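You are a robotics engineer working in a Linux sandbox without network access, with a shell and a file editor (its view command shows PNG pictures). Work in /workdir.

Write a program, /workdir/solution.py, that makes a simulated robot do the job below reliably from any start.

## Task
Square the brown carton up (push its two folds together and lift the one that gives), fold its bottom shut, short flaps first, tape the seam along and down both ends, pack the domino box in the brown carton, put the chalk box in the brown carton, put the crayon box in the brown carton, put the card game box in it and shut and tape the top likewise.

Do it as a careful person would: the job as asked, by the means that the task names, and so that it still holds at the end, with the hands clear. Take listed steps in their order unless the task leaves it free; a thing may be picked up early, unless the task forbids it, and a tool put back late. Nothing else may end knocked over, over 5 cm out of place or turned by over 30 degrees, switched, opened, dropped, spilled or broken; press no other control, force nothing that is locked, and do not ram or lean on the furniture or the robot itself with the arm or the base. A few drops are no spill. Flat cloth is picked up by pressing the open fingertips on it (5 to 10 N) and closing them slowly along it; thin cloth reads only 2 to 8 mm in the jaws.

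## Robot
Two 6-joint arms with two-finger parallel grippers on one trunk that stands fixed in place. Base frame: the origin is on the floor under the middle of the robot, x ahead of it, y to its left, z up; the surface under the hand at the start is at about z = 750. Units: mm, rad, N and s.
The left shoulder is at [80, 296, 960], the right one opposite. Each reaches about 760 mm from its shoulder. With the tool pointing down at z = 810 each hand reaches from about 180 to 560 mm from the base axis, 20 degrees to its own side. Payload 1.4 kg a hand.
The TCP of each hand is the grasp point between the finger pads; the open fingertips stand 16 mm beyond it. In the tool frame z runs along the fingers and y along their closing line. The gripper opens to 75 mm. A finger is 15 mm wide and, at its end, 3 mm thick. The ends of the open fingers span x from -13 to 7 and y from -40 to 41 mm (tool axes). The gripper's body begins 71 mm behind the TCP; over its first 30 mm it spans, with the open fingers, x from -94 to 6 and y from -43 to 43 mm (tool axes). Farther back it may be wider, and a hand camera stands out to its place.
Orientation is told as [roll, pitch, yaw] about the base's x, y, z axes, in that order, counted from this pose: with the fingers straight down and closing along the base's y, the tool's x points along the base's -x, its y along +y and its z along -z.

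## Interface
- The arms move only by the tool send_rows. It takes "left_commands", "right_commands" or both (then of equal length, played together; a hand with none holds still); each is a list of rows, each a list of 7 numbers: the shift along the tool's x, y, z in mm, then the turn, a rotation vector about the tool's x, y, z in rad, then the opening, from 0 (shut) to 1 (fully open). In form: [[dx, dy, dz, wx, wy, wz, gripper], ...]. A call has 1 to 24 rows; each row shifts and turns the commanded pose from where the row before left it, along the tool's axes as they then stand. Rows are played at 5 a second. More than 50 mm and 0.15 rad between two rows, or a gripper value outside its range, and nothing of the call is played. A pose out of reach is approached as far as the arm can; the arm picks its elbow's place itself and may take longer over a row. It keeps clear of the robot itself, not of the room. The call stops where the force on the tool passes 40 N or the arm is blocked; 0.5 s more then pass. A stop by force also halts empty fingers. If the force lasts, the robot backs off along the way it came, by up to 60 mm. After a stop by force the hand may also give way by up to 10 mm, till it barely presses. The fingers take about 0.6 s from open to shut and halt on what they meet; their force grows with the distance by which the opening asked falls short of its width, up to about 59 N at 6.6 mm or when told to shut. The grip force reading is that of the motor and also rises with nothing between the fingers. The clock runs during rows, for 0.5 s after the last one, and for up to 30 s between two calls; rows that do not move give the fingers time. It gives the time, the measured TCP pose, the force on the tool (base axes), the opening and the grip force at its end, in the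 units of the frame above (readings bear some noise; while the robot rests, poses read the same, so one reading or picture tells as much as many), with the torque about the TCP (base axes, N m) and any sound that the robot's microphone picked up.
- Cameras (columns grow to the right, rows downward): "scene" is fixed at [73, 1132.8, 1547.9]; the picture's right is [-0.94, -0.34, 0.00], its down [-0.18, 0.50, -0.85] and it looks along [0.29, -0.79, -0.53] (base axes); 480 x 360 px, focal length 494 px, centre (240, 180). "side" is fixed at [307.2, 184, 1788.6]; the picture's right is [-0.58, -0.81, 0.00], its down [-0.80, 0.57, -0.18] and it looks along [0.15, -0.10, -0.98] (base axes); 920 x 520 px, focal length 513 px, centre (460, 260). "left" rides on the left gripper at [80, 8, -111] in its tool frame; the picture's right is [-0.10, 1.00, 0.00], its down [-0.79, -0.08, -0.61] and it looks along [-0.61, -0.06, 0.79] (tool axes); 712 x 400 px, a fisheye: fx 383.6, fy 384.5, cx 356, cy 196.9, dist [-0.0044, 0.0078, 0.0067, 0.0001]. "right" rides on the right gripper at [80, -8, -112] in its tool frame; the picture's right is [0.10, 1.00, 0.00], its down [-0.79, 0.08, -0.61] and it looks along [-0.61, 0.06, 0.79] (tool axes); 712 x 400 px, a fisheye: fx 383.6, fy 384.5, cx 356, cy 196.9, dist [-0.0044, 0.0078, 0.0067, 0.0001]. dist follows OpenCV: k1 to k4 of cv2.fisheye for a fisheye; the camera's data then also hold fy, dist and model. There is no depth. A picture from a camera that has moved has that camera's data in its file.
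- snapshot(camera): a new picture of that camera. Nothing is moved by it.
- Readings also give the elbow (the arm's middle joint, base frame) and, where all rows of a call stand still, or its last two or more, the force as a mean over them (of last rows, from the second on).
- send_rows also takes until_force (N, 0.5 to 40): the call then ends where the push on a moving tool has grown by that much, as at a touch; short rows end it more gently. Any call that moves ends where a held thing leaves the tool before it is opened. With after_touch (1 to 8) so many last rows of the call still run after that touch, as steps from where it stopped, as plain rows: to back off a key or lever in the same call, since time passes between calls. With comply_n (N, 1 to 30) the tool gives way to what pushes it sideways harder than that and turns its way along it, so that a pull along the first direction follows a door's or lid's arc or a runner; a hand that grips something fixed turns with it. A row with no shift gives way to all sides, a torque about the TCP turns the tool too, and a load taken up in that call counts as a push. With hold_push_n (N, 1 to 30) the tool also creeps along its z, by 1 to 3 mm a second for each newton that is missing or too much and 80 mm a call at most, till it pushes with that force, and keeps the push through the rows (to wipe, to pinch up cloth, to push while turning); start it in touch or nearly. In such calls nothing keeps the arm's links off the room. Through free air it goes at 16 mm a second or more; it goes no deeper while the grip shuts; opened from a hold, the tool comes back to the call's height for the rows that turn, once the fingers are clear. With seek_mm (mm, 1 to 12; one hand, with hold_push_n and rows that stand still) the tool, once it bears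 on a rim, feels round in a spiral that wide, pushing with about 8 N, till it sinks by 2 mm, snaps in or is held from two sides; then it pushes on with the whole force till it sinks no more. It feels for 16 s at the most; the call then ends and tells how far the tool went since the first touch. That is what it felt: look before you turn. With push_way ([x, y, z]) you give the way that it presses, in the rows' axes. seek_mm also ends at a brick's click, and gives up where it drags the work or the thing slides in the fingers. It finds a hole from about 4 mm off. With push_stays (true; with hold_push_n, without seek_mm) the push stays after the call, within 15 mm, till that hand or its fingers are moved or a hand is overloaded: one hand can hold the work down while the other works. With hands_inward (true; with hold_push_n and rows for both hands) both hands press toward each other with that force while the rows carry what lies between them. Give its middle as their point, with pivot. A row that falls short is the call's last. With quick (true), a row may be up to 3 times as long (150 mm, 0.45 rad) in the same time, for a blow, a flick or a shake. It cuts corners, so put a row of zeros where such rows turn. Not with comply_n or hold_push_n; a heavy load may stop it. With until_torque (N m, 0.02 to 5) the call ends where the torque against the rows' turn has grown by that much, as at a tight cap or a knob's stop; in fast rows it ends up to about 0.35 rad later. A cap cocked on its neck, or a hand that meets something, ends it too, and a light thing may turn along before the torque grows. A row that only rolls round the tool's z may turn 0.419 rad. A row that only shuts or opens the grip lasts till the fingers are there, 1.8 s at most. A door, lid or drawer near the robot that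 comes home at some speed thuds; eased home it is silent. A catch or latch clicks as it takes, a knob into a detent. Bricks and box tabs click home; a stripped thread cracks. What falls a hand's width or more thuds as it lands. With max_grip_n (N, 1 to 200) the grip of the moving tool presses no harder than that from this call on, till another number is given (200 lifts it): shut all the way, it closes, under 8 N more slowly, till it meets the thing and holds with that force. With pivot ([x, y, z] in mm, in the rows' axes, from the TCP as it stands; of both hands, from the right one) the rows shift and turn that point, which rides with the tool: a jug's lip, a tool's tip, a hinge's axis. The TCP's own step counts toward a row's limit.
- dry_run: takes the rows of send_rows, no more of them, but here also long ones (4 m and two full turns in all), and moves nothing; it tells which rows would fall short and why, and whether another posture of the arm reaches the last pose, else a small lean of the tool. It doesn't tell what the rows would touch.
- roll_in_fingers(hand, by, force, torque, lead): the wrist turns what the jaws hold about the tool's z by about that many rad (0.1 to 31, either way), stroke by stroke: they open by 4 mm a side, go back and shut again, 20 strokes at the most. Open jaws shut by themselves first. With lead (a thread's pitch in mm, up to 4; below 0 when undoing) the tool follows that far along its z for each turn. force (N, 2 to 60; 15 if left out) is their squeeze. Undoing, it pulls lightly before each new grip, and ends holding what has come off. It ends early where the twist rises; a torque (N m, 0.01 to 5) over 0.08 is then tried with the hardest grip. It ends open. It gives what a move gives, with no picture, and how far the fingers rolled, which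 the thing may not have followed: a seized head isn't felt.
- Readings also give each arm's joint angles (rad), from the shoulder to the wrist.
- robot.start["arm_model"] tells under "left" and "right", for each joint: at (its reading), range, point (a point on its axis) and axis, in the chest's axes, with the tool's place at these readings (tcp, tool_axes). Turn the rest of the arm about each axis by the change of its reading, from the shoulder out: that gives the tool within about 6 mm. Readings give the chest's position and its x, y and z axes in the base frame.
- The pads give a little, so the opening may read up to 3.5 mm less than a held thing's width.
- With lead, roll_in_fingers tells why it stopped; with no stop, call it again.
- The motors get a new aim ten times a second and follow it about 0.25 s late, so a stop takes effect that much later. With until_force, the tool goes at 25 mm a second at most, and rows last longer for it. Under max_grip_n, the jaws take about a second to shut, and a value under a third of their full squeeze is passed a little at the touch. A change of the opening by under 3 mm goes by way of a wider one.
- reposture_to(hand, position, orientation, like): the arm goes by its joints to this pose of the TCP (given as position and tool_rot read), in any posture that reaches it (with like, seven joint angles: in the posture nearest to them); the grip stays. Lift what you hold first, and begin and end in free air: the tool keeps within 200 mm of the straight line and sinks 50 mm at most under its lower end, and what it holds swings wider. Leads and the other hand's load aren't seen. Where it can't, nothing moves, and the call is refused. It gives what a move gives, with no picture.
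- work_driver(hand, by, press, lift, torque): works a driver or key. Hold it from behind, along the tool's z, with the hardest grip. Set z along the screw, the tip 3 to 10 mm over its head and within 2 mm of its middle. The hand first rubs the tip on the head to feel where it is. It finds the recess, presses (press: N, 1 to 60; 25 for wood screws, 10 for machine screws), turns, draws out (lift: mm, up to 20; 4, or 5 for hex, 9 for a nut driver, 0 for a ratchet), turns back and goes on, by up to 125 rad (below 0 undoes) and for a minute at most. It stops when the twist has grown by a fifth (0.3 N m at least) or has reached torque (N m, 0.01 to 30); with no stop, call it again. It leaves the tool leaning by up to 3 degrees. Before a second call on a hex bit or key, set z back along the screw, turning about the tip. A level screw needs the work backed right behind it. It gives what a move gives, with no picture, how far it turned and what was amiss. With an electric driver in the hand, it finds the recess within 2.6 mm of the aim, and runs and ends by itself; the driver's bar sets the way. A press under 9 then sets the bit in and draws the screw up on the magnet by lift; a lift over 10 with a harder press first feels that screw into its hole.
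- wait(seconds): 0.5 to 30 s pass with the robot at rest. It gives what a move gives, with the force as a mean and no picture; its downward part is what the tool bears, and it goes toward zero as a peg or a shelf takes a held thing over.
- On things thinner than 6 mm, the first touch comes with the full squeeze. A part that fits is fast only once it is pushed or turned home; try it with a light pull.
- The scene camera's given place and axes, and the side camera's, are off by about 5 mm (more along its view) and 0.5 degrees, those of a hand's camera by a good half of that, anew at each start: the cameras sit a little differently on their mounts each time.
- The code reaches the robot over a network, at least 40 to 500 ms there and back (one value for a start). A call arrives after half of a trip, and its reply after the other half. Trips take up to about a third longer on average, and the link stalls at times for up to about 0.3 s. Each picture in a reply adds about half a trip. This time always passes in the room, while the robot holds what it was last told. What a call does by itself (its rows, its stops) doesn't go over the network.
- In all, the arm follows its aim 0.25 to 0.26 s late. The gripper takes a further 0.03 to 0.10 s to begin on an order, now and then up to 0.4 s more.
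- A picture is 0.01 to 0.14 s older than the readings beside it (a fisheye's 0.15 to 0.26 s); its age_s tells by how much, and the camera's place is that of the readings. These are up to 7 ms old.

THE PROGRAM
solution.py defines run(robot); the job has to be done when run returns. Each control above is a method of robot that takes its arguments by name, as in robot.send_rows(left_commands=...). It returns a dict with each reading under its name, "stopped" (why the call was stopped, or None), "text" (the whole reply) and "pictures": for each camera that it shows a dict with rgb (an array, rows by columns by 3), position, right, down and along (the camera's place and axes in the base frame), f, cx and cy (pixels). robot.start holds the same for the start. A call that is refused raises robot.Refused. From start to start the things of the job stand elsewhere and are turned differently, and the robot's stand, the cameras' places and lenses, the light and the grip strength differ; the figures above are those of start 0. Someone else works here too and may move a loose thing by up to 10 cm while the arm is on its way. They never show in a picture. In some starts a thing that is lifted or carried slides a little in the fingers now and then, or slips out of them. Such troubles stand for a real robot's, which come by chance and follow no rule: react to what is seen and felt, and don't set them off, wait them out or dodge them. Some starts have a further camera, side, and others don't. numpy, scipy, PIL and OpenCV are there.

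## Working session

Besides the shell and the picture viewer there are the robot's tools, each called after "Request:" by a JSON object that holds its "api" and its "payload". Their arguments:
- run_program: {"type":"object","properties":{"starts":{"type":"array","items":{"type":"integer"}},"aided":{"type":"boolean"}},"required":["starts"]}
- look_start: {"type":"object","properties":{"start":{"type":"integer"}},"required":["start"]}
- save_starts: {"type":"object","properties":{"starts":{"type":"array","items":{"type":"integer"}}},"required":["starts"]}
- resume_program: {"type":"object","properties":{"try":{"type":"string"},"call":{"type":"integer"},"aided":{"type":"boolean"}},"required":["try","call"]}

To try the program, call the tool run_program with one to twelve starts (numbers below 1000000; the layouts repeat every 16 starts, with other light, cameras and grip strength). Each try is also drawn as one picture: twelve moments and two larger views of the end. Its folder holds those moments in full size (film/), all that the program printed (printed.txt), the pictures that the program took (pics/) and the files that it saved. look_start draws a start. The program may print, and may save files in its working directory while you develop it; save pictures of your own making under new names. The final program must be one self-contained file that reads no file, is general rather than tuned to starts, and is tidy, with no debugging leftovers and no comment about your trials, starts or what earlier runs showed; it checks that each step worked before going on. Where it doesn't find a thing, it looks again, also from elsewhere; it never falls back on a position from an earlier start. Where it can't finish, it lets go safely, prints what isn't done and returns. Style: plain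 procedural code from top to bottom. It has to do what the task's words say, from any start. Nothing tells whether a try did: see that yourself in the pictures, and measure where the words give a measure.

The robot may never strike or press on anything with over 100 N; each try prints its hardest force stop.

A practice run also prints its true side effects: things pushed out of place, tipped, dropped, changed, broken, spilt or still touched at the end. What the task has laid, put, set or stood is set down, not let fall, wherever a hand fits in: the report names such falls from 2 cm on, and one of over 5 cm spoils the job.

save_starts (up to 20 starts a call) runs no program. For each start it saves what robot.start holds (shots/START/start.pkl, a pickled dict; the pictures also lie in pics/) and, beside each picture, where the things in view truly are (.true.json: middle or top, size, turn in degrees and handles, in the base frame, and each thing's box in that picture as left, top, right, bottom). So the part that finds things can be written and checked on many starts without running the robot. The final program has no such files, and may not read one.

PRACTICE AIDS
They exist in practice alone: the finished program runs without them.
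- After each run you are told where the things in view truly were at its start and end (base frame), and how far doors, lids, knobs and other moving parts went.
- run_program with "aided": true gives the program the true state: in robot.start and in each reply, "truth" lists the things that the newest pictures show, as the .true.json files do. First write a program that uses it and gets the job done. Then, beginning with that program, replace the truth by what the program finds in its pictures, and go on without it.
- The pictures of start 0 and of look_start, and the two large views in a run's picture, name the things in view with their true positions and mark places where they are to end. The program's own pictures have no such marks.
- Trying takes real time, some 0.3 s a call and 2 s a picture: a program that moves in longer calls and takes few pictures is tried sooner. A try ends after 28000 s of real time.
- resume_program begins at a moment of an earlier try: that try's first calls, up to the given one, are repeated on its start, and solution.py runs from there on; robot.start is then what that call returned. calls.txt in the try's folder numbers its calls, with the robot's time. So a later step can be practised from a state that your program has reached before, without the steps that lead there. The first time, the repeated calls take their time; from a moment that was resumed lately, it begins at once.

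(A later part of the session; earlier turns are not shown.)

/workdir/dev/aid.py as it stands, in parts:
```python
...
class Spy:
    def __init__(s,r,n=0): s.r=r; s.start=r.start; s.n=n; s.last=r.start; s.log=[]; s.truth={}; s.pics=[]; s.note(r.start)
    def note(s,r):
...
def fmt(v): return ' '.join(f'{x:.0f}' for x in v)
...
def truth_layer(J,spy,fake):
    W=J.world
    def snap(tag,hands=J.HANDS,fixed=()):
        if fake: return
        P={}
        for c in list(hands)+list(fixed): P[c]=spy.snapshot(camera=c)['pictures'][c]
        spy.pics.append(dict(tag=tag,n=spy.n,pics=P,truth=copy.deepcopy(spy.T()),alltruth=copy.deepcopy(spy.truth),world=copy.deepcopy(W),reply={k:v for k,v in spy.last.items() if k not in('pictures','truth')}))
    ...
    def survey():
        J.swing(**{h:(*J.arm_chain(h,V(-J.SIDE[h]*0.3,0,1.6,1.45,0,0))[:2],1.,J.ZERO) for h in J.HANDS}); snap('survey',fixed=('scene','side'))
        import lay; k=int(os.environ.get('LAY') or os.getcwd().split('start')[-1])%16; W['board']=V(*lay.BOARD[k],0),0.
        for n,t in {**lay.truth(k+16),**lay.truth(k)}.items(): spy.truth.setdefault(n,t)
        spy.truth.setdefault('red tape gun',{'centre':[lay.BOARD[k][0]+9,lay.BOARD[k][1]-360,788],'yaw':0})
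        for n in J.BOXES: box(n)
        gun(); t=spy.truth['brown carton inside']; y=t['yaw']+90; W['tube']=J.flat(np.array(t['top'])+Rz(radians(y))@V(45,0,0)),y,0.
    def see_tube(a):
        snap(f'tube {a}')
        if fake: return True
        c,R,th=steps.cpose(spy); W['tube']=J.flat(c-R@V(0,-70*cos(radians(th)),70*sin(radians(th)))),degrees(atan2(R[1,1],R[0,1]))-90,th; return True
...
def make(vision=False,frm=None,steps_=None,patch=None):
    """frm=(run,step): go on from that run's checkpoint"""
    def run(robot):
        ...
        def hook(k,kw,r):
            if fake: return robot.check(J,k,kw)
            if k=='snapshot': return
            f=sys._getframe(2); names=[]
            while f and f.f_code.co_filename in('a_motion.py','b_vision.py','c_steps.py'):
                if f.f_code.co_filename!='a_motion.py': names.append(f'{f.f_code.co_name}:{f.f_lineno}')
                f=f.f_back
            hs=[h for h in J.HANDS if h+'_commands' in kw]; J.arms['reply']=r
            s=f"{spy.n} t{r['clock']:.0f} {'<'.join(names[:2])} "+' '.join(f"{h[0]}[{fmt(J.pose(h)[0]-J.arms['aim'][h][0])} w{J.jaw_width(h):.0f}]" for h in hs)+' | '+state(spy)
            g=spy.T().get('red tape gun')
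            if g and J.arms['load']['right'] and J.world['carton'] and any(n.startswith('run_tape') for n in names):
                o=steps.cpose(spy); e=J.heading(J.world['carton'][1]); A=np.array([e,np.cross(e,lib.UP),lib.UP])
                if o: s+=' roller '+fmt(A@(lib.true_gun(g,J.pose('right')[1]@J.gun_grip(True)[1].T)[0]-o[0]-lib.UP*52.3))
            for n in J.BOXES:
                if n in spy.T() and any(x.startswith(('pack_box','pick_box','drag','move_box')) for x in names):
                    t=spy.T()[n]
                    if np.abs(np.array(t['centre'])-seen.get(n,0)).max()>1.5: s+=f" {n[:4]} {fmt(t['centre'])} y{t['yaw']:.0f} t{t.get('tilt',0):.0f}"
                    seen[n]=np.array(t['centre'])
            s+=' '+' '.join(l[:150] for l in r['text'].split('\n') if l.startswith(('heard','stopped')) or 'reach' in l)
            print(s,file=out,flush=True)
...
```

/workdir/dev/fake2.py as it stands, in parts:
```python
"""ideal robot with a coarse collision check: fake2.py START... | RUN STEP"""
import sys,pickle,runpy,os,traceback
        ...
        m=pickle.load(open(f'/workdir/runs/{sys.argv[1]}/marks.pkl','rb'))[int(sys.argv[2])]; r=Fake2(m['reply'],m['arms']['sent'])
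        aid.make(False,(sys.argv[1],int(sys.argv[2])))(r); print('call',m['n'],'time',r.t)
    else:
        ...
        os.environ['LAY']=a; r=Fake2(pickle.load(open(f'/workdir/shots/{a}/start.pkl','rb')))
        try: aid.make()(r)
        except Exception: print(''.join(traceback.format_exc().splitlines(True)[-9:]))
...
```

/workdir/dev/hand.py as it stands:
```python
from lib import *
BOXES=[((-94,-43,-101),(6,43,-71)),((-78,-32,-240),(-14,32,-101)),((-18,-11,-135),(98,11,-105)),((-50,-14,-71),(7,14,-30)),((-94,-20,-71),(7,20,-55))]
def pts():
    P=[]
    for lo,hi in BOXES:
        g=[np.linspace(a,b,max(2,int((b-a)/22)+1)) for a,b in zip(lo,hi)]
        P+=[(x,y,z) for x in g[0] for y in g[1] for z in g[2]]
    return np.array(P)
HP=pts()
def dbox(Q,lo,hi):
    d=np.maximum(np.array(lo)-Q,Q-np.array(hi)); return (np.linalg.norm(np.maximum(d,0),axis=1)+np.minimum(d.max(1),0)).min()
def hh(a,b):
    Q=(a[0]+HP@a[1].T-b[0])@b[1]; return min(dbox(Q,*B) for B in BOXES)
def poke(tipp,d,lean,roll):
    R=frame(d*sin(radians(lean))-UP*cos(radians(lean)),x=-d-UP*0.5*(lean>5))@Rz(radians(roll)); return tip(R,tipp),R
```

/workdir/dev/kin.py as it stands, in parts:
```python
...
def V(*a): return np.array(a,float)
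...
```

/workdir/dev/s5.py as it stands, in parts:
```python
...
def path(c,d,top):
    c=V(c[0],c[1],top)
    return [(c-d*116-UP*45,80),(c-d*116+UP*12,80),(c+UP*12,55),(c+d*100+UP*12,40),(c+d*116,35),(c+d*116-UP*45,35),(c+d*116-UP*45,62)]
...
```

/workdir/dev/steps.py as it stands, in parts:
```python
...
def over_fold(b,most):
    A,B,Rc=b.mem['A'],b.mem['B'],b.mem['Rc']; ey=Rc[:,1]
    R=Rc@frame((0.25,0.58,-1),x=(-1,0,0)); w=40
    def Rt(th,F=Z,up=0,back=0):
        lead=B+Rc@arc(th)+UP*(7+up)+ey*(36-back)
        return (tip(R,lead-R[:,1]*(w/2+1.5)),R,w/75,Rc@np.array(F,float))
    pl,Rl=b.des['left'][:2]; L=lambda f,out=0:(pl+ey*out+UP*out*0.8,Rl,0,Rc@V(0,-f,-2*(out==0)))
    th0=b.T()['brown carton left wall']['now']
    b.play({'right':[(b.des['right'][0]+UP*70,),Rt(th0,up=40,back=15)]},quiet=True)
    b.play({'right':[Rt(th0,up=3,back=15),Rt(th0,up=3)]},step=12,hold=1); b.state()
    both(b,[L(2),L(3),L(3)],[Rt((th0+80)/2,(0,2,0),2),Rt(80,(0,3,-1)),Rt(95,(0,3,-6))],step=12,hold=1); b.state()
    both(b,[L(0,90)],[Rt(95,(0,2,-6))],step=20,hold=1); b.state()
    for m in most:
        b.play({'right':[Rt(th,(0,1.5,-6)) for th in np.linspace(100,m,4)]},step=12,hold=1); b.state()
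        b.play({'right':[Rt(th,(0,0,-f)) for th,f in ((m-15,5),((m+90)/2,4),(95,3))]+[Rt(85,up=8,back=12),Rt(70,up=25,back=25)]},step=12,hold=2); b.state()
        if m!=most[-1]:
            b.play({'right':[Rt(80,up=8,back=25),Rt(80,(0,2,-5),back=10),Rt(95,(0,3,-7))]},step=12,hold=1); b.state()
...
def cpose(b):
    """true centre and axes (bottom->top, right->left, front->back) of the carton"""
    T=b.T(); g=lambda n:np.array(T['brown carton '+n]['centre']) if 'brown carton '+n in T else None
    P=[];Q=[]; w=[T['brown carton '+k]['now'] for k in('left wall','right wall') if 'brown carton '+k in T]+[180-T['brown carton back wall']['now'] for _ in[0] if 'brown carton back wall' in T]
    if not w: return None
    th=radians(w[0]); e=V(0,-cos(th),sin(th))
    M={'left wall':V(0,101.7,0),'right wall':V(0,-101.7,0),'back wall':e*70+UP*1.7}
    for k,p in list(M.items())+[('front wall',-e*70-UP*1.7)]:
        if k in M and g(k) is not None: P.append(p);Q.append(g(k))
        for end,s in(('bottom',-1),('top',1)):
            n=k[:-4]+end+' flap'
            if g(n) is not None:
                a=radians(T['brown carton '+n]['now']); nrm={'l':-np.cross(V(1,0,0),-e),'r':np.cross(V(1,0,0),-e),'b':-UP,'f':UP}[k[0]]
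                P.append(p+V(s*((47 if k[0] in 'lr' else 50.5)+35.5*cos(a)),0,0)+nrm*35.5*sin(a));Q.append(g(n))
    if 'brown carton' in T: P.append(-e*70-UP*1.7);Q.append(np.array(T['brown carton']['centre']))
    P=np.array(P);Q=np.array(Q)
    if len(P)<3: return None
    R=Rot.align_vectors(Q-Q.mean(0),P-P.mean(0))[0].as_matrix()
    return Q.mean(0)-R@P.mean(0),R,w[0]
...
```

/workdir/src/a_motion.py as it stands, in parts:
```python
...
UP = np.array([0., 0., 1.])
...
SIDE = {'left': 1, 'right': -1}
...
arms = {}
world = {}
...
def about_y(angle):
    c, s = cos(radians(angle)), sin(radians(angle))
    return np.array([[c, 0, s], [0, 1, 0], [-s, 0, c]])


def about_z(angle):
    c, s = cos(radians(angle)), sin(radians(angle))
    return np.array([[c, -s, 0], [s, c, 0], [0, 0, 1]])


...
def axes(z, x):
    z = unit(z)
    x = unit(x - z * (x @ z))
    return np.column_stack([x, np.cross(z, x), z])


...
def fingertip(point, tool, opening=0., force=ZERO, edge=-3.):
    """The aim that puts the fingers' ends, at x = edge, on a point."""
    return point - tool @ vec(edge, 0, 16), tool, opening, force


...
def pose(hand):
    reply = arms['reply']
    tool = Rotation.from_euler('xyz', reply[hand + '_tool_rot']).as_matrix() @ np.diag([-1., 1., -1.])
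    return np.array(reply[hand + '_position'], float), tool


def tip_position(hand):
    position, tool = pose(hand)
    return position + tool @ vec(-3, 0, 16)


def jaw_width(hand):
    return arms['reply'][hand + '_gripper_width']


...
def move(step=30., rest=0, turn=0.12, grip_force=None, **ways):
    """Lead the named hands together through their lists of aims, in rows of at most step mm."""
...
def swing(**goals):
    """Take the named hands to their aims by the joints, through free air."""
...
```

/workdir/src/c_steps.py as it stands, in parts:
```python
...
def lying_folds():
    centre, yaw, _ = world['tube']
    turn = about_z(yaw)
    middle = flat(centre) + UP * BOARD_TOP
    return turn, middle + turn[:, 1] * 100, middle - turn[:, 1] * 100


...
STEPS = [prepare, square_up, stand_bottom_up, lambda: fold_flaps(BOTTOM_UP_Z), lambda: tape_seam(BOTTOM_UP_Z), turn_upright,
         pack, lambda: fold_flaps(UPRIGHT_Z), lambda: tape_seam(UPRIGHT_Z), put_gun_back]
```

```bash
cd /workdir; python3 - <<'EOF'
s=open('dev/aid.py').read()
s=s.replace('''f"{h[0]}[{fmt(J.pose(h)[0]-J.arms['aim'][h][0])} w{J.jaw_width(h):.0f}]"''','''f"{h[0]}[{fmt(J.pose(h)[0]-J.arms['aim'][h][0])} F {fmt(r[h+'_wrist_force'])} w{J.jaw_width(h):.0f}]"''')
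s=s.replace('''    def snap(tag,hands=J.HANDS,fixed=()):
        if fake: return''','''    def snap(tag,hands=J.HANDS,fixed=()):
        if fake or getattr(J,'NOSNAP',0): return''')
open('dev/aid.py','w').write(s)
EOF
cat > dev/e1.py <<'EOF'
from math import *
import numpy as np
def patch(J,spy):
    J.NOSNAP=1; V=J.vec; UP=J.UP; fake=type(spy.r).__name__=='Fake2'
    def th():
        T=spy.T(); return T['brown carton left wall']['now'] if 'brown carton left wall' in T else 180-T['brown carton back wall']['now'] if 'brown carton back wall' in T else -1
    def variant(tl,tr,side,yaw):
        J.see_tube(0)
        turn,fold,hinge=J.lying_folds(); ac=turn[:,1]; corner=hinge-ac*140
        def at(h,p,F=(0,0,0)):
            s=J.SIDE[h]; t=tl if h=='left' else tr
            tool=turn@J.about_z(-s*yaw)@J.about_y(-side)@J.axes(V(0,-s*sin(radians(t)),-cos(radians(t))),V(-1,0,0))
            return J.fingertip(p,tool,0.,turn@V(*F))
        def both(l,r,**k): J.move(left=[at('left',*x) for x in l],right=[at('right',*x) for x in r],**k)
        J.swing(left=at('left',fold+ac*18+UP*50),right=at('right',corner-ac*18+UP*50))
        both([(fold+ac*18+UP*12,)],[(corner-ac*18+UP*12,)],step=25)
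        both([(fold+ac*18-UP*4,)],[(corner-ac*18-UP*4,)],step=4)
        both([(fold+ac*2+UP*3,(0,-3,-2))],[(corner-ac*2+UP*3,(0,3,-2))],step=6,rest=1)
        fold=fold+ac*((J.tip_position('left')-fold)@ac); corner=corner+ac*((J.tip_position('right')-corner)@ac)
        both([(fold+UP*3,(0,-10,-2))],[(corner+UP*3,(0,10,-2))],step=10,rest=1)
        out=[]
        for f in (10,14,18,22,26,30,34):
            both([(fold+UP*3,(0,-f,-2))],[(corner+UP*15,(0,f,0))],step=10,rest=1)
            out.append(f"{spy.last['right_wrist_force'][1]:.0f}:{th():.1f}")
            if th()>3.5: break
        print((tl,tr,side,yaw),'span',round((fold-corner)@ac),'dz',round(J.tip_position('right')[2]-759),*out,flush=True)
        both([(fold+UP*3,(0,-5,-2)),(fold+ac*15+UP*5,),(fold+UP*50,)],[(corner+UP*3,(0,5,-1)),(corner-ac*15+UP*5,),(corner+UP*50,)],step=15)
        if th()>2.05:
            J.move(left=[at('left',fold-ac*140+UP*50),at('left',fold-ac*140+UP*12,(0,0,-5))],step=25,rest=1); J.move(left=[at('left',fold-ac*140+UP*50)])
    def exp():
        for v in ((39,39,0,0),(39,39,10,15),(30,30,10,15),(48,48,10,15),(39,6,0,0)):
            try: variant(*v)
            except J.Trouble as e: print(v,e)
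    J.STEPS[1]=exp
EOF
cat > solution.py <<'EOF'
import sys; sys.path.insert(0,'/workdir/dev')
import aid, e1
run=aid.make(steps_=2,patch=e1.patch)
EOF
cd dev; python3 - <<'EOF'
s=open('fake2.py').read()
s=s.replace("try: aid.make()(r)","try: (runpy.run_path('/workdir/solution.py')['run'] if os.environ.get('SOL') else aid.make())(r)")
s=s.replace("aid.make(False,(sys.argv[1],int(sys.argv[2])))(r)","(runpy.run_path('/workdir/solution.py')['run'] if os.environ.get('SOL') else aid.make(False,(sys.argv[1],int(sys.argv[2]))))(r)")
open('fake2.py','w').write(s)
EOF
SOL=1 python3 fake2.py 9 14 8 | cut -c1-150
```

```text
step 0 call 0 t 0.0 
step 1 call 1 t 1.8 
   FAKE low left [] -20
   FAKE low right [] -20
   FAKE table left [] -3
   FAKE table right [] -3
    try: variant(*v)
         ~~~~~~~^^^^
  File "/workdir/dev/e1.py", line 24, in variant
    out.append(f"{spy.last['right_wrist_force'][1]:.0f}:{th():.1f}")
                                                         ~~^^
  File "/workdir/dev/e1.py", line 6, in th
    T=spy.T(); return T['brown carton left wall']['now'] if 'brown carton left wall' in T else 180-T['brown carton back wall']['now'] if 'brown carton
                                                            ^^^^^^^^^^^^^^^^^^^^^^^^^^^^^
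TypeError: argument of type 'function' is not iterable

== start 9 time 13 calls 7
step 0 call 0 t 0.0 
step 1 call 1 t 1.4 
   FAKE low left [] -20
   FAKE low right [] -20
   FAKE table left [] -3
   FAKE table right [] -3
    try: variant(*v)
         ~~~~~~~^^^^
  File "/workdir/dev/e1.py", line 24, in variant
    out.append(f"{spy.last['right_wrist_force'][1]:.0f}:{th():.1f}")
                                                         ~~^^
  File "/workdir/dev/e1.py", line 6, in th
    T=spy.T(); return T['brown carton left wall']['now'] if 'brown carton left wall' in T else 180-T['brown carton back wall']['now'] if 'brown carton
                                                            ^^^^^^^^^^^^^^^^^^^^^^^^^^^^^
TypeError: argument of type 'function' is not iterable

== start 14 time 13 calls 7
step 0 call 0 t 0.0 
step 1 call 1 t 1.8 
   FAKE low left [] -20
   FAKE low right [] -20
   FAKE table left [] -3
   FAKE table right [] -3
    try: variant(*v)
         ~~~~~~~^^^^
  File "/workdir/dev/e1.py", line 24, in variant
    out.append(f"{spy.last['right_wrist_force'][1]:.0f}:{th():.1f}")
                                                         ~~^^
  File "/workdir/dev/e1.py", line 6, in th
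    T=spy.T(); return T['brown carton left wall']['now'] if 'brown carton left wall' in T else 180-T['brown carton back wall']['now'] if 'brown carton
                                                            ^^^^^^^^^^^^^^^^^^^^^^^^^^^^^
TypeError: argument of type 'function' is not iterable

== start 8 time 13 calls 7
```

```bash
cd /workdir/dev; sed -i "s/s.pics=\[\]; s.note(r.start)/s.pics=[]; s.cur={}; s.note(r.start)/" aid.py; sed -i "s/else 180-T\['brown carton back wall'\]/else 180-T['brown carton back wall']/" e1.py; SOL=1 python3 fake2.py 9 | cut -c1-150
```

```text
step 0 call 0 t 0.0 
step 1 call 1 t 1.8 
   FAKE low left [] -20
   FAKE low right [] -20
   FAKE table left [] -3
   FAKE table right [] -3
(39, 39, 0, 0) span 331 dz 83 1:-1.0 1:-1.0 1:-1.0 1:-1.0 1:-1.0 1:-1.0 1:-1.0
(39, 39, 10, 15) span 330 dz 85 1:-1.0 1:-1.0 1:-1.0 1:-1.0 1:-1.0 1:-1.0 1:-1.0
(30, 30, 10, 15) span 327 dz 87 1:-1.0 1:-1.0 1:-1.0 1:-1.0 1:-1.0 1:-1.0 1:-1.0
(48, 48, 10, 15) span 332 dz 81 1:-1.0 1:-1.0 1:-1.0 1:-1.0 1:-1.0 1:-1.0 1:-1.0
(39, 6, 0, 0) span 324 dz 82 1:-1.0 1:-1.0 1:-1.0 1:-1.0 1:-1.0 1:-1.0 1:-1.0
step 2 call 66 t 117.2 
== start 9 time 117 calls 66
```

Request:
{"api": "run_program", "payload": {"starts": [9,14,8,1,5], "aided": true}}

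```text
start 9: the program ran to its end; ended at 127 s after 63 calls; force stops 0; side effects: none; picture: runs/038_start9/film.png
truly, at the start (base frame, mm): domino box middle [513.0, 315.0, 777.0], turned -111.0 degrees; brown carton inside top [345.0, 80.0, 832.0], turned -90.0 degrees; chalk box middle [235.0, -83.0, 774.0], turned -96.0 degrees; crayon box middle [234.0, 249.0, 773.0], turned 110.0 degrees; card game box middle [515.0, -232.0, 771.0], turned 25.0 degrees; brown carton back bottom flap middle [304.0, -60.0, 770.0], turned to 0.0 degrees (shut 90.0, open 0.0); brown carton left bottom flap middle [308.0, 110.0, 767.0], turned to 0.0 degrees (shut 90.0, open 0.0); brown carton left wall middle [390.0, 110.0, 767.0], turned to 2.0 degrees (shut 90.0, open 0.0); brown carton back wall middle [390.0, -60.0, 770.0], turned to 178.0 degrees (shut 90.0, open 0.0); brown carton right wall middle [390.0, -90.0, 763.0], turned to 2.0 degrees (shut 90.0, open 0.0); brown carton front bottom flap middle [304.0, 80.0, 761.0], turned to 0.0 degrees (shut 90.0, open 0.0); brown carton left top flap middle [472.0, 110.0, 767.0], turned to 0.0 degrees (shut 90.0, open 0.0); black work board middle [390.0, 10.0, 754.0], turned -90.0 degrees; brown carton front top flap middle [476.0, 80.0, 761.0], turned to 0.0 degrees (shut 90.0, open 0.0); brown carton back top flap middle [476.0, -60.0, 770.0], turned to 0.0 degrees (shut 90.0, open 0.0); base tier left door middle [358.0, 484.0, 871.0], turned to 0.0 degrees (shut 0.0, open 150.0)
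truly, at the end (base frame, mm): domino box middle [514.0, 318.0, 777.0], turned -113.0 degrees; brown carton inside top [342.0, 88.0, 832.0], turned -91.0 degrees; chalk box middle [235.0, -83.0, 774.0], turned -96.0 degrees; crayon box middle [234.0, 249.0, 773.0], turned 110.0 degrees; card game box middle [515.0, -232.0, 771.0], turned 25.0 degrees; brown carton right wall middle [383.0, -83.0, 763.0], turned to 2.0 degrees (shut 90.0, open 0.0); brown carton left wall middle [388.0, 117.0, 767.0], turned to 2.0 degrees (shut 90.0, open 0.0); brown carton back wall middle [384.0, -53.0, 770.0], turned to 178.0 degrees (shut 90.0, open 0.0); brown carton right bottom flap middle [300.0, -81.0, 763.0], turned to -0.0 degrees (shut 90.0, open 0.0); brown carton left bottom flap middle [305.0, 119.0, 767.0], turned to 0.0 degrees (shut 90.0, open 0.0); brown carton left top flap middle [470.0, 115.0, 767.0], turned to 0.0 degrees (shut 90.0, open 0.0); brown carton back bottom flap middle [297.0, -51.0, 770.0], turned to 0.0 degrees (shut 90.0, open 0.0); brown carton back top flap middle [470.0, -55.0, 770.0], turned to 0.0 degrees (shut 90.0, open 0.0); brown carton front top flap middle [473.0, 85.0, 761.0], turned to 0.2 degrees (shut 90.0, open 0.0); brown carton front bottom flap middle [301.0, 89.0, 761.0], turned to 0.0 degrees (shut 90.0, open 0.0); black work board middle [390.0, 10.0, 754.0], turned -90.0 degrees
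truly, parts that move: brown carton back bottom flap turns from 90 (shut) to 0 (open) degrees: 0 at the start, 0 to 0 on the way, 0 at the end; brown carton left bottom flap turns from 90 (shut) to 0 (open) degrees: 0 at the start, 0 to 0 on the way, 0 at the end; brown carton left wall turns from 90 (shut) to 0 (open) degrees: 2 at the start, 2 to 6.7 on the way, 2 at the end; brown carton back wall turns from 90 (shut) to 0 (open) degrees: 178 at the start, 173.3 to 178 on the way, 178 at the end; brown carton right wall turns from 90 (shut) to 0 (open) degrees: 2 at the start, 2 to 6.7 on the way, 2 at the end; brown carton front bottom flap turns from 90 (shut) to 0 (open) degrees: 0 at the start, 0 to 0 on the way, 0 at the end; brown carton left top flap turns from 90 (shut) to 0 (open) degrees: 0 at the start, 0 to 0 on the way, 0 at the end; brown carton front top flap turns from 90 (shut) to 0 (open) degrees: 0 at the start, 0 to 0.2 on the way, 0.2 at the end
step 0 call 0 t 0.0 C 390 10 766 top 1.00 0.00 0.00 az 90 th 2 b 0 ? 0 0 t 0 ? 0 0
step 1 call 1 t 1.9 C 390 10 765 top 1.00 -0.00 -0.00 az 90 th 2 b 0 ? 0 0 t 0 ? 0 ?
(39, 39, 0, 0) span 337 dz 20 -8:2.0 -13:2.0 -16:2.0 -19:2.0 -24:2.0 -28:2.0 -30:2.0
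(39, 39, 10, 15) span 338 dz 19 -9:2.0 -12:2.0 -16:2.0 -20:2.0 -24:2.0 -27:2.0 -29:2.0
(30, 30, 10, 15) span 337 dz 19 -10:2.0 -13:2.0 -15:2.0 -20:2.0 -22:2.0 -28:2.0 -30:2.0
(48, 48, 10, 15) span 339 dz 18 -9:2.0 -13:2.0 -16:2.0 -20:6.7
(39, 6, 0, 0) span 338 dz 16 -10:2.0 -13:2.0 -18:2.0 -22:2.0 -24:2.0 -27:2.0 -31:2.1
step 2 call 63 t 126.6 C 385 17 766 top 1.00 -0.02 -0.00 az 89 th 2 b 0 ? 0 0 t 0 ? 0 0

start 14: the program ran to its end; ended at 82 s after 51 calls; force stops 1, the hardest at 40 N; side effects: none; picture: runs/038_start14/film.png
truly, at the start (base frame, mm): domino box middle [502.0, 206.0, 777.0], turned 116.0 degrees; brown carton inside top [345.0, 30.0, 832.0], turned -90.0 degrees; chalk box middle [300.0, -275.0, 774.0], turned 2.0 degrees; crayon box middle [313.0, 296.0, 773.0], turned -127.0 degrees; card game box middle [499.0, -278.0, 771.0], turned -105.0 degrees; brown carton back bottom flap middle [304.0, -110.0, 770.0], turned to 0.0 degrees (shut 90.0, open 0.0); brown carton left bottom flap middle [308.0, 60.0, 767.0], turned to 0.0 degrees (shut 90.0, open 0.0); brown carton back wall middle [390.0, -110.0, 770.0], turned to 178.0 degrees (shut 90.0, open 0.0); brown carton left wall middle [390.0, 60.0, 767.0], turned to 2.0 degrees (shut 90.0, open 0.0); brown carton front bottom flap middle [304.0, 30.0, 761.0], turned to 0.0 degrees (shut 90.0, open 0.0); black work board middle [390.0, -40.0, 754.0], turned -90.0 degrees; brown carton back top flap middle [476.0, -110.0, 770.0], turned to 0.0 degrees (shut 90.0, open 0.0); brown carton left top flap middle [472.0, 60.0, 767.0], turned to 0.0 degrees (shut 90.0, open 0.0); brown carton front top flap middle [476.0, 30.0, 761.0], turned to 0.0 degrees (shut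 90.0, open 0.0); base tier left door middle [368.0, 434.0, 871.0], turned to 0.0 degrees (shut 0.0, open 150.0); red tape gun middle [398.0, -400.0, 788.0], turned 0.0 degrees
truly, at the end (base frame, mm): domino box middle [502.0, 206.0, 777.0], turned 116.0 degrees; brown carton inside top [340.0, 26.0, 832.0], turned -88.0 degrees; chalk box middle [300.0, -275.0, 774.0], turned 2.0 degrees; crayon box middle [313.0, 296.0, 773.0], turned -127.0 degrees; card game box middle [499.0, -278.0, 771.0], turned -105.0 degrees; brown carton right wall middle [391.0, -142.0, 763.0], turned to 2.0 degrees (shut 90.0, open 0.0); brown carton left wall middle [383.0, 58.0, 767.0], turned to 2.0 degrees (shut 90.0, open 0.0); brown carton back wall middle [389.0, -112.0, 770.0], turned to 178.0 degrees (shut 90.0, open 0.0); brown carton right bottom flap middle [308.0, -145.0, 763.0], turned to 0.0 degrees (shut 90.0, open 0.0); brown carton left bottom flap middle [301.0, 55.0, 767.0], turned to 0.0 degrees (shut 90.0, open 0.0); brown carton left top flap middle [465.0, 61.0, 767.0], turned to 0.0 degrees (shut 90.0, open 0.0); brown carton back bottom flap middle [303.0, -115.0, 770.0], turned to -0.0 degrees (shut 90.0, open 0.0); brown carton back top flap middle [476.0, -108.0, 770.0], turned to -0.0 degrees (shut 90.0, open 0.0); brown carton front bottom flap middle [298.0, 25.0, 761.0], turned to 0.3 degrees (shut 90.0, open 0.0); brown carton front top flap middle [470.0, 31.0, 761.0], turned to 0.0 degrees (shut 90.0, open 0.0); red tape gun middle [398.0, -400.0, 788.0], turned 0.0 degrees
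truly, parts that move: brown carton back bottom flap turns from 90 (shut) to 0 (open) degrees: 0 at the start, 0 to 0 on the way, -0 at the end; brown carton left bottom flap turns from 90 (shut) to 0 (open) degrees: 0 at the start, 0 to 0 on the way, 0 at the end; brown carton back wall turns from 90 (shut) to 0 (open) degrees: 178 at the start, 171.1 to 178 on the way, 178 at the end; brown carton left wall turns from 90 (shut) to 0 (open) degrees: 2 at the start, 2 to 8.9 on the way, 2 at the end; brown carton front bottom flap turns from 90 (shut) to 0 (open) degrees: 0 at the start, 0 to 0.3 on the way, 0.3 at the end; brown carton back top flap turns from 90 (shut) to 0 (open) degrees: 0 at the start, 0 to 0 on the way, -0 at the end; brown carton left top flap turns from 90 (shut) to 0 (open) degrees: 0 at the start, 0 to 0 on the way, 0 at the end; brown carton front top flap turns from 90 (shut) to 0 (open) degrees: 0 at the start, 0 to 0 on the way, 0 at the end
step 0 call 0 t 0.0 C 390 -41 766 top 1.00 0.00 0.00 az 90 th 2 b 0 ? 0 0 t 0 ? 0 0
step 1 call 1 t 1.5 C 390 -41 766 top 1.00 -0.00 0.00 az 90 th 2 b 0 ? 0 0 t ? ? ? 0
(39, 39, 0, 0) span 340 dz 21 -8:2.0 -12:2.0 -17:2.0 -20:2.0 -23:2.0 -27:2.0 -30:2.0
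(39, 39, 10, 15) stopped in row 5 (left hand): the force on the tool passed its limit at 40 N (the readings are from after the stop); the commanded pose is now the measured one
(30, 30, 10, 15) span 342 dz 20 -9:2.0 -12:2.0 -16:2.0 -19:2.0 -22:2.0 -27:2.0 -30:2.0
(48, 48, 10, 15) span 342 dz 20 -12:2.0 -14:2.0 -16:2.0 -19:7.7
(39, 6, 0, 0) span 340 dz 18 -9:2.0 -13:2.0 -16:2.0 -20:8.9
step 2 call 51 t 82.2 C 387 -42 766 top 1.00 0.04 0.00 az 92 th 2 b 0 ? 0 -0 t 0 ? 0 -0

start 8: the program ran to its end; ended at 79 s after 49 calls; force stops 1, the hardest at 40 N; side effects: none; picture: runs/038_start8/film.png
truly, at the start (base frame, mm): brown carton middle [390.0, 80.0, 761.0], turned -90.0 degrees; domino box middle [477.0, 357.0, 777.0], turned -48.0 degrees; brown carton inside top [345.0, 80.0, 832.0], turned -90.0 degrees; chalk box middle [300.0, -225.0, 774.0], turned 2.0 degrees; crayon box middle [249.0, 251.0, 773.0], turned -47.0 degrees; card game box middle [537.0, -224.0, 771.0], turned -66.0 degrees; brown carton back bottom flap middle [304.0, -60.0, 770.0], turned to 0.0 degrees (shut 90.0, open 0.0); brown carton left bottom flap middle [308.0, 110.0, 767.0], turned to 0.0 degrees (shut 90.0, open 0.0); brown carton left wall middle [390.0, 110.0, 767.0], turned to 2.0 degrees (shut 90.0, open 0.0); brown carton back wall middle [390.0, -60.0, 770.0], turned to 178.0 degrees (shut 90.0, open 0.0); brown carton front bottom flap middle [304.0, 80.0, 761.0], turned to 0.0 degrees (shut 90.0, open 0.0); brown carton left top flap middle [472.0, 110.0, 767.0], turned to 0.0 degrees (shut 90.0, open 0.0); black work board middle [390.0, 10.0, 754.0], turned -90.0 degrees; brown carton front top flap middle [476.0, 80.0, 761.0], turned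 to 0.0 degrees (shut 90.0, open 0.0); brown carton back top flap middle [476.0, -60.0, 770.0], turned to 0.0 degrees (shut 90.0, open 0.0); base tier left door middle [342.0, 490.0, 871.0], turned to 0.0 degrees (shut 0.0, open 150.0)
truly, at the end (base frame, mm): brown carton middle [385.0, 83.0, 761.0], turned -93.0 degrees; domino box middle [477.0, 357.0, 777.0], turned -48.0 degrees; brown carton inside top [341.0, 85.0, 832.0], turned -93.0 degrees; chalk box middle [300.0, -225.0, 774.0], turned 2.0 degrees; crayon box middle [249.0, 251.0, 773.0], turned -47.0 degrees; card game box middle [537.0, -224.0, 771.0], turned -66.0 degrees; brown carton right wall middle [376.0, -87.0, 763.0], turned to 2.0 degrees (shut 90.0, open 0.0); brown carton left wall middle [387.0, 113.0, 767.0], turned to 2.0 degrees (shut 90.0, open 0.0); brown carton back wall middle [377.0, -57.0, 770.0], turned to 178.0 degrees (shut 90.0, open 0.0); brown carton left bottom flap middle [305.0, 117.0, 767.0], turned to 0.0 degrees (shut 90.0, open 0.0); brown carton right bottom flap middle [293.0, -82.0, 763.0], turned to -0.0 degrees (shut 90.0, open 0.0); brown carton left top flap middle [469.0, 108.0, 767.0], turned to 0.0 degrees (shut 90.0, open 0.0); brown carton back top flap middle [464.0, -62.0, 770.0], turned to 0.0 degrees (shut 90.0, open 0.0); brown carton back bottom flap middle [291.0, -52.0, 770.0], turned to 0.0 degrees (shut 90.0, open 0.0); brown carton front bottom flap middle [299.0, 88.0, 761.0], turned to 0.0 degrees (shut 90.0, open 0.0); brown carton front top flap middle [472.0, 78.0, 761.0], turned to 0.4 degrees (shut 90.0, open 0.0)
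truly, parts that move: brown carton back bottom flap turns from 90 (shut) to 0 (open) degrees: 0 at the start, 0 to 0 on the way, 0 at the end; brown carton left bottom flap turns from 90 (shut) to 0 (open) degrees: 0 at the start, 0 to 0 on the way, 0 at the end; brown carton left wall turns from 90 (shut) to 0 (open) degrees: 2 at the start, 2 to 5.7 on the way, 2 at the end; brown carton back wall turns from 90 (shut) to 0 (open) degrees: 178 at the start, 174.3 to 178 on the way, 178 at the end; brown carton front bottom flap turns from 90 (shut) to 0 (open) degrees: 0 at the start, 0 to 0 on the way, 0 at the end; brown carton left top flap turns from 90 (shut) to 0 (open) degrees: 0 at the start, 0 to 0 on the way, 0 at the end; brown carton front top flap turns from 90 (shut) to 0 (open) degrees: 0 at the start, 0 to 0.4 on the way, 0.4 at the end; brown carton back top flap turns from 90 (shut) to 0 (open) degrees: 0 at the start, 0 to 0 on the way, 0 at the end
step 0 call 0 t 0.0 C 390 9 766 top 1.00 0.00 0.00 az 90 th 2 b 0 ? 0 0 t 0 ? 0 0
step 1 call 1 t 1.7 C 390 9 766 top 1.00 -0.00 0.00 az 90 th 2 b 0 ? 0 0 t 0 ? ? ?
(39, 39, 0, 0) span 340 dz 19 -10:2.0 -12:2.0 -16:2.0 -20:2.0 -24:2.0 -28:2.0 -31:2.0
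(39, 39, 10, 15) stopped in row 5 (right hand): the force on the tool passed its limit at 40 N (the readings are from after the stop); the commanded pose is now the measured one
(30, 30, 10, 15) span 343 dz 13 -10:2.0 -13:2.0 -17:2.0 -20:2.0 -24:2.0 -27:2.0 -31:2.1
(48, 48, 10, 15) span 341 dz 14 -9:2.0 -13:4.5
(39, 6, 0, 0) span 346 dz 10 -9:2.0 -12:2.0 -16:2.0 -19:5.7
step 2 call 49 t 78.7 C 381 12 766 top 1.00 -0.06 -0.00 az 87 th 2 b 0 ? 0 0 t 0 ? 0 0

start 1: the program ran to its end; ended at 102 s after 60 calls; force stops 0; side effects: none; picture: runs/038_start1/film.png
truly, at the start (base frame, mm): domino box middle [510.0, 218.0, 777.0], turned 137.0 degrees; brown carton inside top [345.0, -20.0, 832.0], turned -90.0 degrees; chalk box middle [345.0, -323.0, 774.0], turned 108.0 degrees; crayon box middle [341.0, 237.0, 773.0], turned -31.0 degrees; card game box middle [497.0, -297.0, 771.0], turned -7.0 degrees; brown carton back bottom flap middle [304.0, -160.0, 770.0], turned to 0.0 degrees (shut 90.0, open 0.0); brown carton back wall middle [390.0, -160.0, 770.0], turned to 178.0 degrees (shut 90.0, open 0.0); brown carton right bottom flap middle [308.0, -190.0, 763.0], turned to -0.0 degrees (shut 90.0, open 0.0); brown carton right wall middle [390.0, -190.0, 763.0], turned to 2.0 degrees (shut 90.0, open 0.0); brown carton back top flap middle [476.0, -160.0, 770.0], turned to 0.0 degrees (shut 90.0, open 0.0); black work board middle [390.0, -90.0, 754.0], turned -90.0 degrees; brown carton left bottom flap middle [308.0, 10.0, 767.0], turned to 0.0 degrees (shut 90.0, open 0.0); brown carton front bottom flap middle [304.0, -20.0, 761.0], turned to 0.0 degrees (shut 90.0, open 0.0); brown carton left wall middle [390.0, 10.0,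 767.0], turned to 2.0 degrees (shut 90.0, open 0.0); brown carton front top flap middle [476.0, -20.0, 761.0], turned to 0.0 degrees (shut 90.0, open 0.0); brown carton left top flap middle [472.0, 10.0, 767.0], turned to 0.0 degrees (shut 90.0, open 0.0)
truly, at the end (base frame, mm): domino box middle [510.0, 218.0, 777.0], turned 137.0 degrees; brown carton inside top [342.0, 11.0, 832.0], turned -89.0 degrees; chalk box middle [345.0, -323.0, 774.0], turned 108.0 degrees; crayon box middle [341.0, 237.0, 773.0], turned -31.0 degrees; card game box middle [497.0, -297.0, 771.0], turned -7.0 degrees; brown carton right wall middle [390.0, -159.0, 763.0], turned to 2.0 degrees (shut 90.0, open 0.0); brown carton left wall middle [386.0, 42.0, 767.0], turned to 2.0 degrees (shut 90.0, open 0.0); brown carton back wall middle [390.0, -128.0, 770.0], turned to 178.0 degrees (shut 90.0, open 0.0); brown carton right bottom flap middle [308.0, -160.0, 763.0], turned to -0.0 degrees (shut 90.0, open 0.0); brown carton left bottom flap middle [304.0, 40.0, 767.0], turned to 0.0 degrees (shut 90.0, open 0.0); brown carton left top flap middle [469.0, 43.0, 767.0], turned to 0.0 degrees (shut 90.0, open 0.0); brown carton back bottom flap middle [303.0, -130.0, 770.0], turned to 0.0 degrees (shut 90.0, open 0.0); brown carton back top flap middle [476.0, -127.0, 770.0], turned to 0.0 degrees (shut 90.0, open 0.0); brown carton front bottom flap middle [301.0, 10.0, 761.0], turned to 0.2 degrees (shut 90.0, open 0.0); brown carton front top flap middle [473.0, 13.0, 761.0], turned to 0.1 degrees (shut 90.0, open 0.0); black work board middle [390.0, -90.0, 754.0], turned -90.0 degrees
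truly, parts that move: brown carton back bottom flap turns from 90 (shut) to 0 (open) degrees: 0 at the start, 0 to 0 on the way, 0 at the end; brown carton back wall turns from 90 (shut) to 0 (open) degrees: 178 at the start, 170.6 to 178 on the way, 178 at the end; brown carton right bottom flap turns from 90 (shut) to 0 (open) degrees: -0 at the start, -0 to -0 on the way, -0 at the end; brown carton right wall turns from 90 (shut) to 0 (open) degrees: 2 at the start, 2 to 9.4 on the way, 2 at the end; brown carton back top flap turns from 90 (shut) to 0 (open) degrees: 0 at the start, 0 to 0 on the way, 0 at the end; brown carton left bottom flap turns from 90 (shut) to 0 (open) degrees: 0 at the start, 0 to 0 on the way, 0 at the end; brown carton front bottom flap turns from 90 (shut) to 0 (open) degrees: 0 at the start, 0 to 0.2 on the way, 0.2 at the end; brown carton left wall turns from 90 (shut) to 0 (open) degrees: 2 at the start, 2 to 9.4 on the way, 2 at the end
step 0 call 0 t 0.0 C 390 -90 765 top 1.00 -0.00 0.00 az 90 th 2 b 0 -0 0 0 t 0 ? 0 0
step 1 call 1 t 1.6 C 390 -90 766 top 1.00 0.00 0.01 az 90 th 2 b 0 -0 0 0 t ? ? ? 0
(39, 39, 0, 0) span 336 dz 20 -10:2.0 -12:2.0 -17:2.0 -20:2.0 -22:2.0 -27:2.0 -31:2.0
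(39, 39, 10, 15) span 339 dz 81 -10:2.0 -0:2.0 0:2.0 0:2.0 -0:2.0 0:2.0 0:2.0
(30, 30, 10, 15) span 338 dz 22 -7:2.0 -11:2.0 -16:2.0 -19:2.0 -22:2.0 -27:2.0 -29:2.0
(48, 48, 10, 15) span 339 dz 20 -9:2.0 -13:2.0 -15:2.0 -20:9.4
(39, 6, 0, 0) span 337 dz 14 -10:2.0 -12:2.0 -17:2.0 -20:7.1
step 2 call 60 t 102.2 C 388 -59 765 top 1.00 0.02 0.00 az 91 th 2 b 0 -0 0 0 t 0 ? 0 0

start 5: the program ran to its end; ended at 135 s after 81 calls; force stops 0; side effects: none; picture: runs/038_start5/film.png
truly, at the start (base frame, mm): brown carton middle [390.0, 80.0, 761.0], turned -90.0 degrees; domino box middle [474.0, 288.0, 777.0], turned 108.0 degrees; brown carton inside top [345.0, 80.0, 832.0], turned -90.0 degrees; chalk box middle [397.0, -232.0, 774.0], turned 91.0 degrees; crayon box middle [268.0, 286.0, 773.0], turned 16.0 degrees; card game box middle [501.0, -226.0, 771.0], turned 34.0 degrees; brown carton left bottom flap middle [308.0, 110.0, 767.0], turned to 0.0 degrees (shut 90.0, open 0.0); brown carton left wall middle [390.0, 110.0, 767.0], turned to 2.0 degrees (shut 90.0, open 0.0); brown carton front bottom flap middle [304.0, 80.0, 761.0], turned to 0.0 degrees (shut 90.0, open 0.0); brown carton left top flap middle [472.0, 110.0, 767.0], turned to 0.0 degrees (shut 90.0, open 0.0); red tape gun middle [398.0, -350.0, 788.0], turned 0.0 degrees; brown carton front top flap middle [476.0, 80.0, 761.0], turned to 0.0 degrees (shut 90.0, open 0.0); black work board middle [390.0, 10.0, 754.0], turned -90.0 degrees; base tier left door middle [356.0, 481.0, 871.0], turned to 0.0 degrees (shut 0.0, open 150.0); base tier front snap bead middle [465.0, 487.0, 967.0], slid to 0.0 (shut 0.0, open 4.0); brown carton back bottom flap middle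 [304.0, -60.0, 770.0], turned to 0.0 degrees (shut 90.0, open 0.0)
truly, at the end (base frame, mm): brown carton middle [436.0, 258.0, 761.0], turned -106.0 degrees; domino box middle [500.0, 380.0, 777.0], turned 148.0 degrees; brown carton inside top [393.0, 271.0, 832.0], turned -106.0 degrees; chalk box middle [305.0, -236.0, 774.0], turned 92.0 degrees; crayon box middle [261.0, 312.0, 773.0], turned 38.0 degrees; card game box middle [501.0, -226.0, 771.0], turned 34.0 degrees; brown carton front bottom flap middle [353.0, 282.0, 761.0], turned to 0.5 degrees (shut 90.0, open 0.0); brown carton left wall middle [445.0, 287.0, 767.0], turned to 2.0 degrees (shut 90.0, open 0.0); brown carton back wall middle [397.0, 124.0, 770.0], turned to 178.0 degrees (shut 90.0, open 0.0); brown carton left bottom flap middle [365.0, 310.0, 767.0], turned to -0.1 degrees (shut 90.0, open 0.0); brown carton back bottom flap middle [314.0, 148.0, 769.0], turned to 0.1 degrees (shut 90.0, open 0.0); brown carton right wall middle [389.0, 95.0, 763.0], turned to 2.0 degrees (shut 90.0, open 0.0); brown carton front top flap middle [519.0, 234.0, 761.0], turned to 0.0 degrees (shut 90.0, open 0.0); brown carton right bottom flap middle [310.0, 118.0, 763.0], turned to -0.0 degrees (shut 90.0, open 0.0); brown carton left top flap middle [524.0, 264.0, 767.0], turned to 0.0 degrees (shut 90.0, open 0.0); brown carton back top flap middle [480.0, 100.0, 769.0], turned to 0.1 degrees (shut 90.0, open 0.0)
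truly, parts that move: brown carton left bottom flap turns from 90 (shut) to 0 (open) degrees: 0 at the start, -0.1 to 0 on the way, -0.1 at the end; brown carton left wall turns from 90 (shut) to 0 (open) degrees: 2 at the start, 2 to 2.1 on the way, 2 at the end; brown carton front bottom flap turns from 90 (shut) to 0 (open) degrees: 0 at the start, 0 to 0.5 on the way, 0.5 at the end; brown carton left top flap turns from 90 (shut) to 0 (open) degrees: 0 at the start, 0 to 0 on the way, 0 at the end; brown carton front top flap turns from 90 (shut) to 0 (open) degrees: 0 at the start, 0 to 0 on the way, 0 at the end; base tier left door turns from 0 (shut) to 150 (open) degrees: 0 at the start, 0 to 0 on the way, 0 at the end; base tier front snap bead slides from 0 (shut) to 4 (open) mm: 0 at the start, 0 to 0 on the way, 0 at the end; brown carton back bottom flap turns from 90 (shut) to 0 (open) degrees: 0 at the start, 0 to 0.1 on the way, 0.1 at the end
step 0 call 0 t 0.0 C 390 9 766 top 1.00 -0.00 -0.00 az 90 th 2 b 0 ? 0 0 t 0 ? 0 ?
step 1 call 16 t 26.9 C 390 10 765 top 1.00 -0.00 -0.00 az 90 th 2 b 0 -0 0 0 t 0 ? 0 ?
(39, 39, 0, 0) span 336 dz 20 -9:2.0 -12:2.0 -16:2.0 -19:2.0 -23:2.0 -26:2.0 -31:2.0
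(39, 39, 10, 15) span 340 dz 18 -7:2.0 -12:2.0 -16:2.0 -19:2.0 -23:2.0 -25:2.0 -30:2.0
(30, 30, 10, 15) span 338 dz 18 -8:2.0 -13:2.0 -16:2.0 -21:2.0 -24:2.0 -27:2.0 -29:2.0
(48, 48, 10, 15) span 341 dz 79 -0:2.0 -0:2.0 0:2.0 0:2.0 0:2.0 1:2.0 -0:2.0
(39, 6, 0, 0) span 331 dz 92 -0:2.0 -1:2.0 -2:2.0 -1:2.0 -1:2.1 -0:2.0 0:2.0
step 2 call 81 t 135.0 C 417 191 765 top 0.96 -0.28 0.00 az 74 th 2 b -0 -0 0 0 t 0 ? 0 0
```

```bash
cd /workdir/runs; ls -l --time-style=full-iso 038*/trace.txt 038*/solution.py | cut -c38-
```

```text
2-22 17:57:47.769527692 +0000 038_start1/solution.py
2-22 18:03:11.780349305 +0000 038_start1/trace.txt
2-22 17:57:47.644467005 +0000 038_start14/solution.py
2-22 18:02:13.076346499 +0000 038_start14/trace.txt
2-22 17:58:55.912426812 +0000 038_start5/solution.py
2-22 18:05:16.825539056 +0000 038_start5/trace.txt
2-22 17:57:47.881051218 +0000 038_start8/solution.py
2-22 18:02:05.504346137 +0000 038_start8/trace.txt
2-22 17:57:40.788512649 +0000 038_start9/solution.py
2-22 18:04:34.033083361 +0000 038_start9/trace.txt
```

```bash
cd /workdir; cat > dev/e1.py <<'EOF'
from math import *
import numpy as np, os
def patch(J,spy):
    J.NOSNAP=1; V=J.vec; UP=J.UP; fake=type(spy.r).__name__=='Fake2'
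    def th():
        T=spy.T(); return T['brown carton left wall']['now'] if 'brown carton left wall' in T else 180-T['brown carton back wall']['now'] if 'brown carton back wall' in T else -1
    def variant(tl,tr,side,yaw):
        J.see_tube(0)
        turn,fold,hinge=J.lying_folds(); ac=turn[:,1]; corner=hinge-ac*140
        def at(h,p,F=(0,0,0)):
            s=J.SIDE[h]; t=tl if h=='left' else tr
            if side=='x': return J.fingertip(p,turn@J.axes(V(0,-s*sin(radians(t)),-cos(radians(t))),V(0,-s,0)),0.,turn@V(*F),5.)
            tool=turn@J.about_z(-s*yaw)@J.about_y(-side)@J.axes(V(0,-s*sin(radians(t)),-cos(radians(t))),V(-1,0,0))
            return J.fingertip(p,tool,0.,turn@V(*F))
        def both(l,r,**k): J.move(left=[at('left',*x) for x in l],right=[at('right',*x) for x in r],**k)
        J.swing(left=at('left',fold+ac*20+UP*40),right=at('right',corner-ac*20+UP*40))
        both([(fold+ac*20+UP*12,),(fold+ac*20+UP*3,(0,0,-2)),(fold+ac*20+UP*2,(0,0,-4))],[(corner-ac*20+UP*12,),(corner-ac*20+UP*3,(0,0,-2)),(corner-ac*20+UP*2,(0,0,-4))],step=10,rest=1)
        z=[round(J.tip_position(h)[2]-759) for h in J.HANDS]
        both([(fold+UP*2,(0,-5,-3))],[(corner+UP*2,(0,5,-3))],step=7,rest=1)
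        fold=fold+ac*((J.tip_position('left')-fold)@ac); corner=corner+ac*((J.tip_position('right')-corner)@ac)
        out=[]
        for f,h,d in ((12,3,-2),(12,12,0),(17,12,0),(23,12,0),(31,12,0)):
            both([(fold+UP*2,(0,-f,-2))],[(corner+UP*h,(0,f,d))],step=12,rest=1)
            out.append(f"{-spy.last['right_wrist_force'][1]:.0f}:{th():.1f}")
            if th()>3.5 or abs(spy.last['right_wrist_force'][1])<4 and not fake: break
        print((tl,tr,side,yaw),z,round((fold-corner)@ac),*[o.replace(':2.0','') for o in out],flush=True)
        both([(fold+UP*3,(0,-5,-2)),(fold+ac*15+UP*5,),(fold+UP*50,)],[(corner+UP*3,(0,5,-1)),(corner-ac*15+UP*5,),(corner+UP*50,)],step=15)
    def exp():
        A=[(48,48,0,0),(54,54,0,0),(54,54,10,15),(44,44,10,15),(48,48,10,15),(48,6,0,0),(54,20,0,0),(48,48,10,0),(48,48,0,15),(8,8,'x',0),(14,14,'x',0),(22,22,'x',0)]
        k=int(os.environ.get('LAY') or os.getcwd().split('start')[-1])//16
        for v in (A*3)[k*2:k*2+8]:
            try: variant(*v)
            except J.Trouble as e: print(v,str(e)[:60])
    def prep():
        J.survey(); J.world['spot']=V(378,0,0)
    J.STEPS[0]=prep; J.STEPS[1]=exp
EOF
cd dev; cp -r ../shots/8 ../shots/72; SOL=1 python3 fake2.py 72 8 | cut -c1-150; rm -r ../shots/72
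```

```text
step 0 call 0 t 0.0 
step 1 call 1 t 1.8 
   FAKE low left [] -34
   FAKE low right [] -34
   FAKE table left [] -4
   FAKE table right [] -4
(48, 48, 0, 15) [-12, -12] 318 1:-1.0 1:-1.0 1:-1.0 1:-1.0 1:-1.0
(8, 8, 'x', 0) [-7, -8] 322 1:-1.0 1:-1.0 1:-1.0 1:-1.0 1:-1.0
(14, 14, 'x', 0) [-9, -9] 326 1:-1.0 1:-1.0 1:-1.0 1:-1.0 1:-1.0
(22, 22, 'x', 0) [-11, -11] 330 1:-1.0 1:-1.0 1:-1.0 1:-1.0 1:-1.0
(48, 48, 0, 0) [-11, -11] 322 1:-1.0 1:-1.0 1:-1.0 1:-1.0 1:-1.0
(54, 54, 0, 0) [-12, -12] 324 1:-1.0 1:-1.0 1:-1.0 1:-1.0 1:-1.0
(54, 54, 10, 15) [-12, -12] 321 1:-1.0 1:-1.0 1:-1.0 1:-1.0 1:-1.0
(44, 44, 10, 15) [-10, -10] 318 1:-1.0 1:-1.0 1:-1.0 1:-1.0 1:-1.0
step 2 call 73 t 151.4 
== start 72 time 151 calls 73
step 0 call 0 t 0.0 
step 1 call 1 t 1.8 
   FAKE low left [] -34
   FAKE low right [] -34
   FAKE table left [] -4
   FAKE table right [] -4
(48, 48, 0, 0) [-11, -11] 322 1:-1.0 1:-1.0 1:-1.0 1:-1.0 1:-1.0
(54, 54, 0, 0) [-12, -12] 324 1:-1.0 1:-1.0 1:-1.0 1:-1.0 1:-1.0
(54, 54, 10, 15) [-12, -12] 321 1:-1.0 1:-1.0 1:-1.0 1:-1.0 1:-1.0
(44, 44, 10, 15) [-10, -10] 318 1:-1.0 1:-1.0 1:-1.0 1:-1.0 1:-1.0
(48, 48, 10, 15) [-11, -11] 319 1:-1.0 1:-1.0 1:-1.0 1:-1.0 1:-1.0
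(48, 6, 0, 0) [-11, -6] 308 1:-1.0 1:-1.0 1:-1.0 1:-1.0 1:-1.0
(54, 20, 0, 0) [-12, -7] 314 1:-1.0 1:-1.0 1:-1.0 1:-1.0 1:-1.0
(48, 48, 10, 0) [-10, -10] 322 1:-1.0 1:-1.0 1:-1.0 1:-1.0 1:-1.0
step 2 call 73 t 149.4 
== start 8 time 149 calls 73
```

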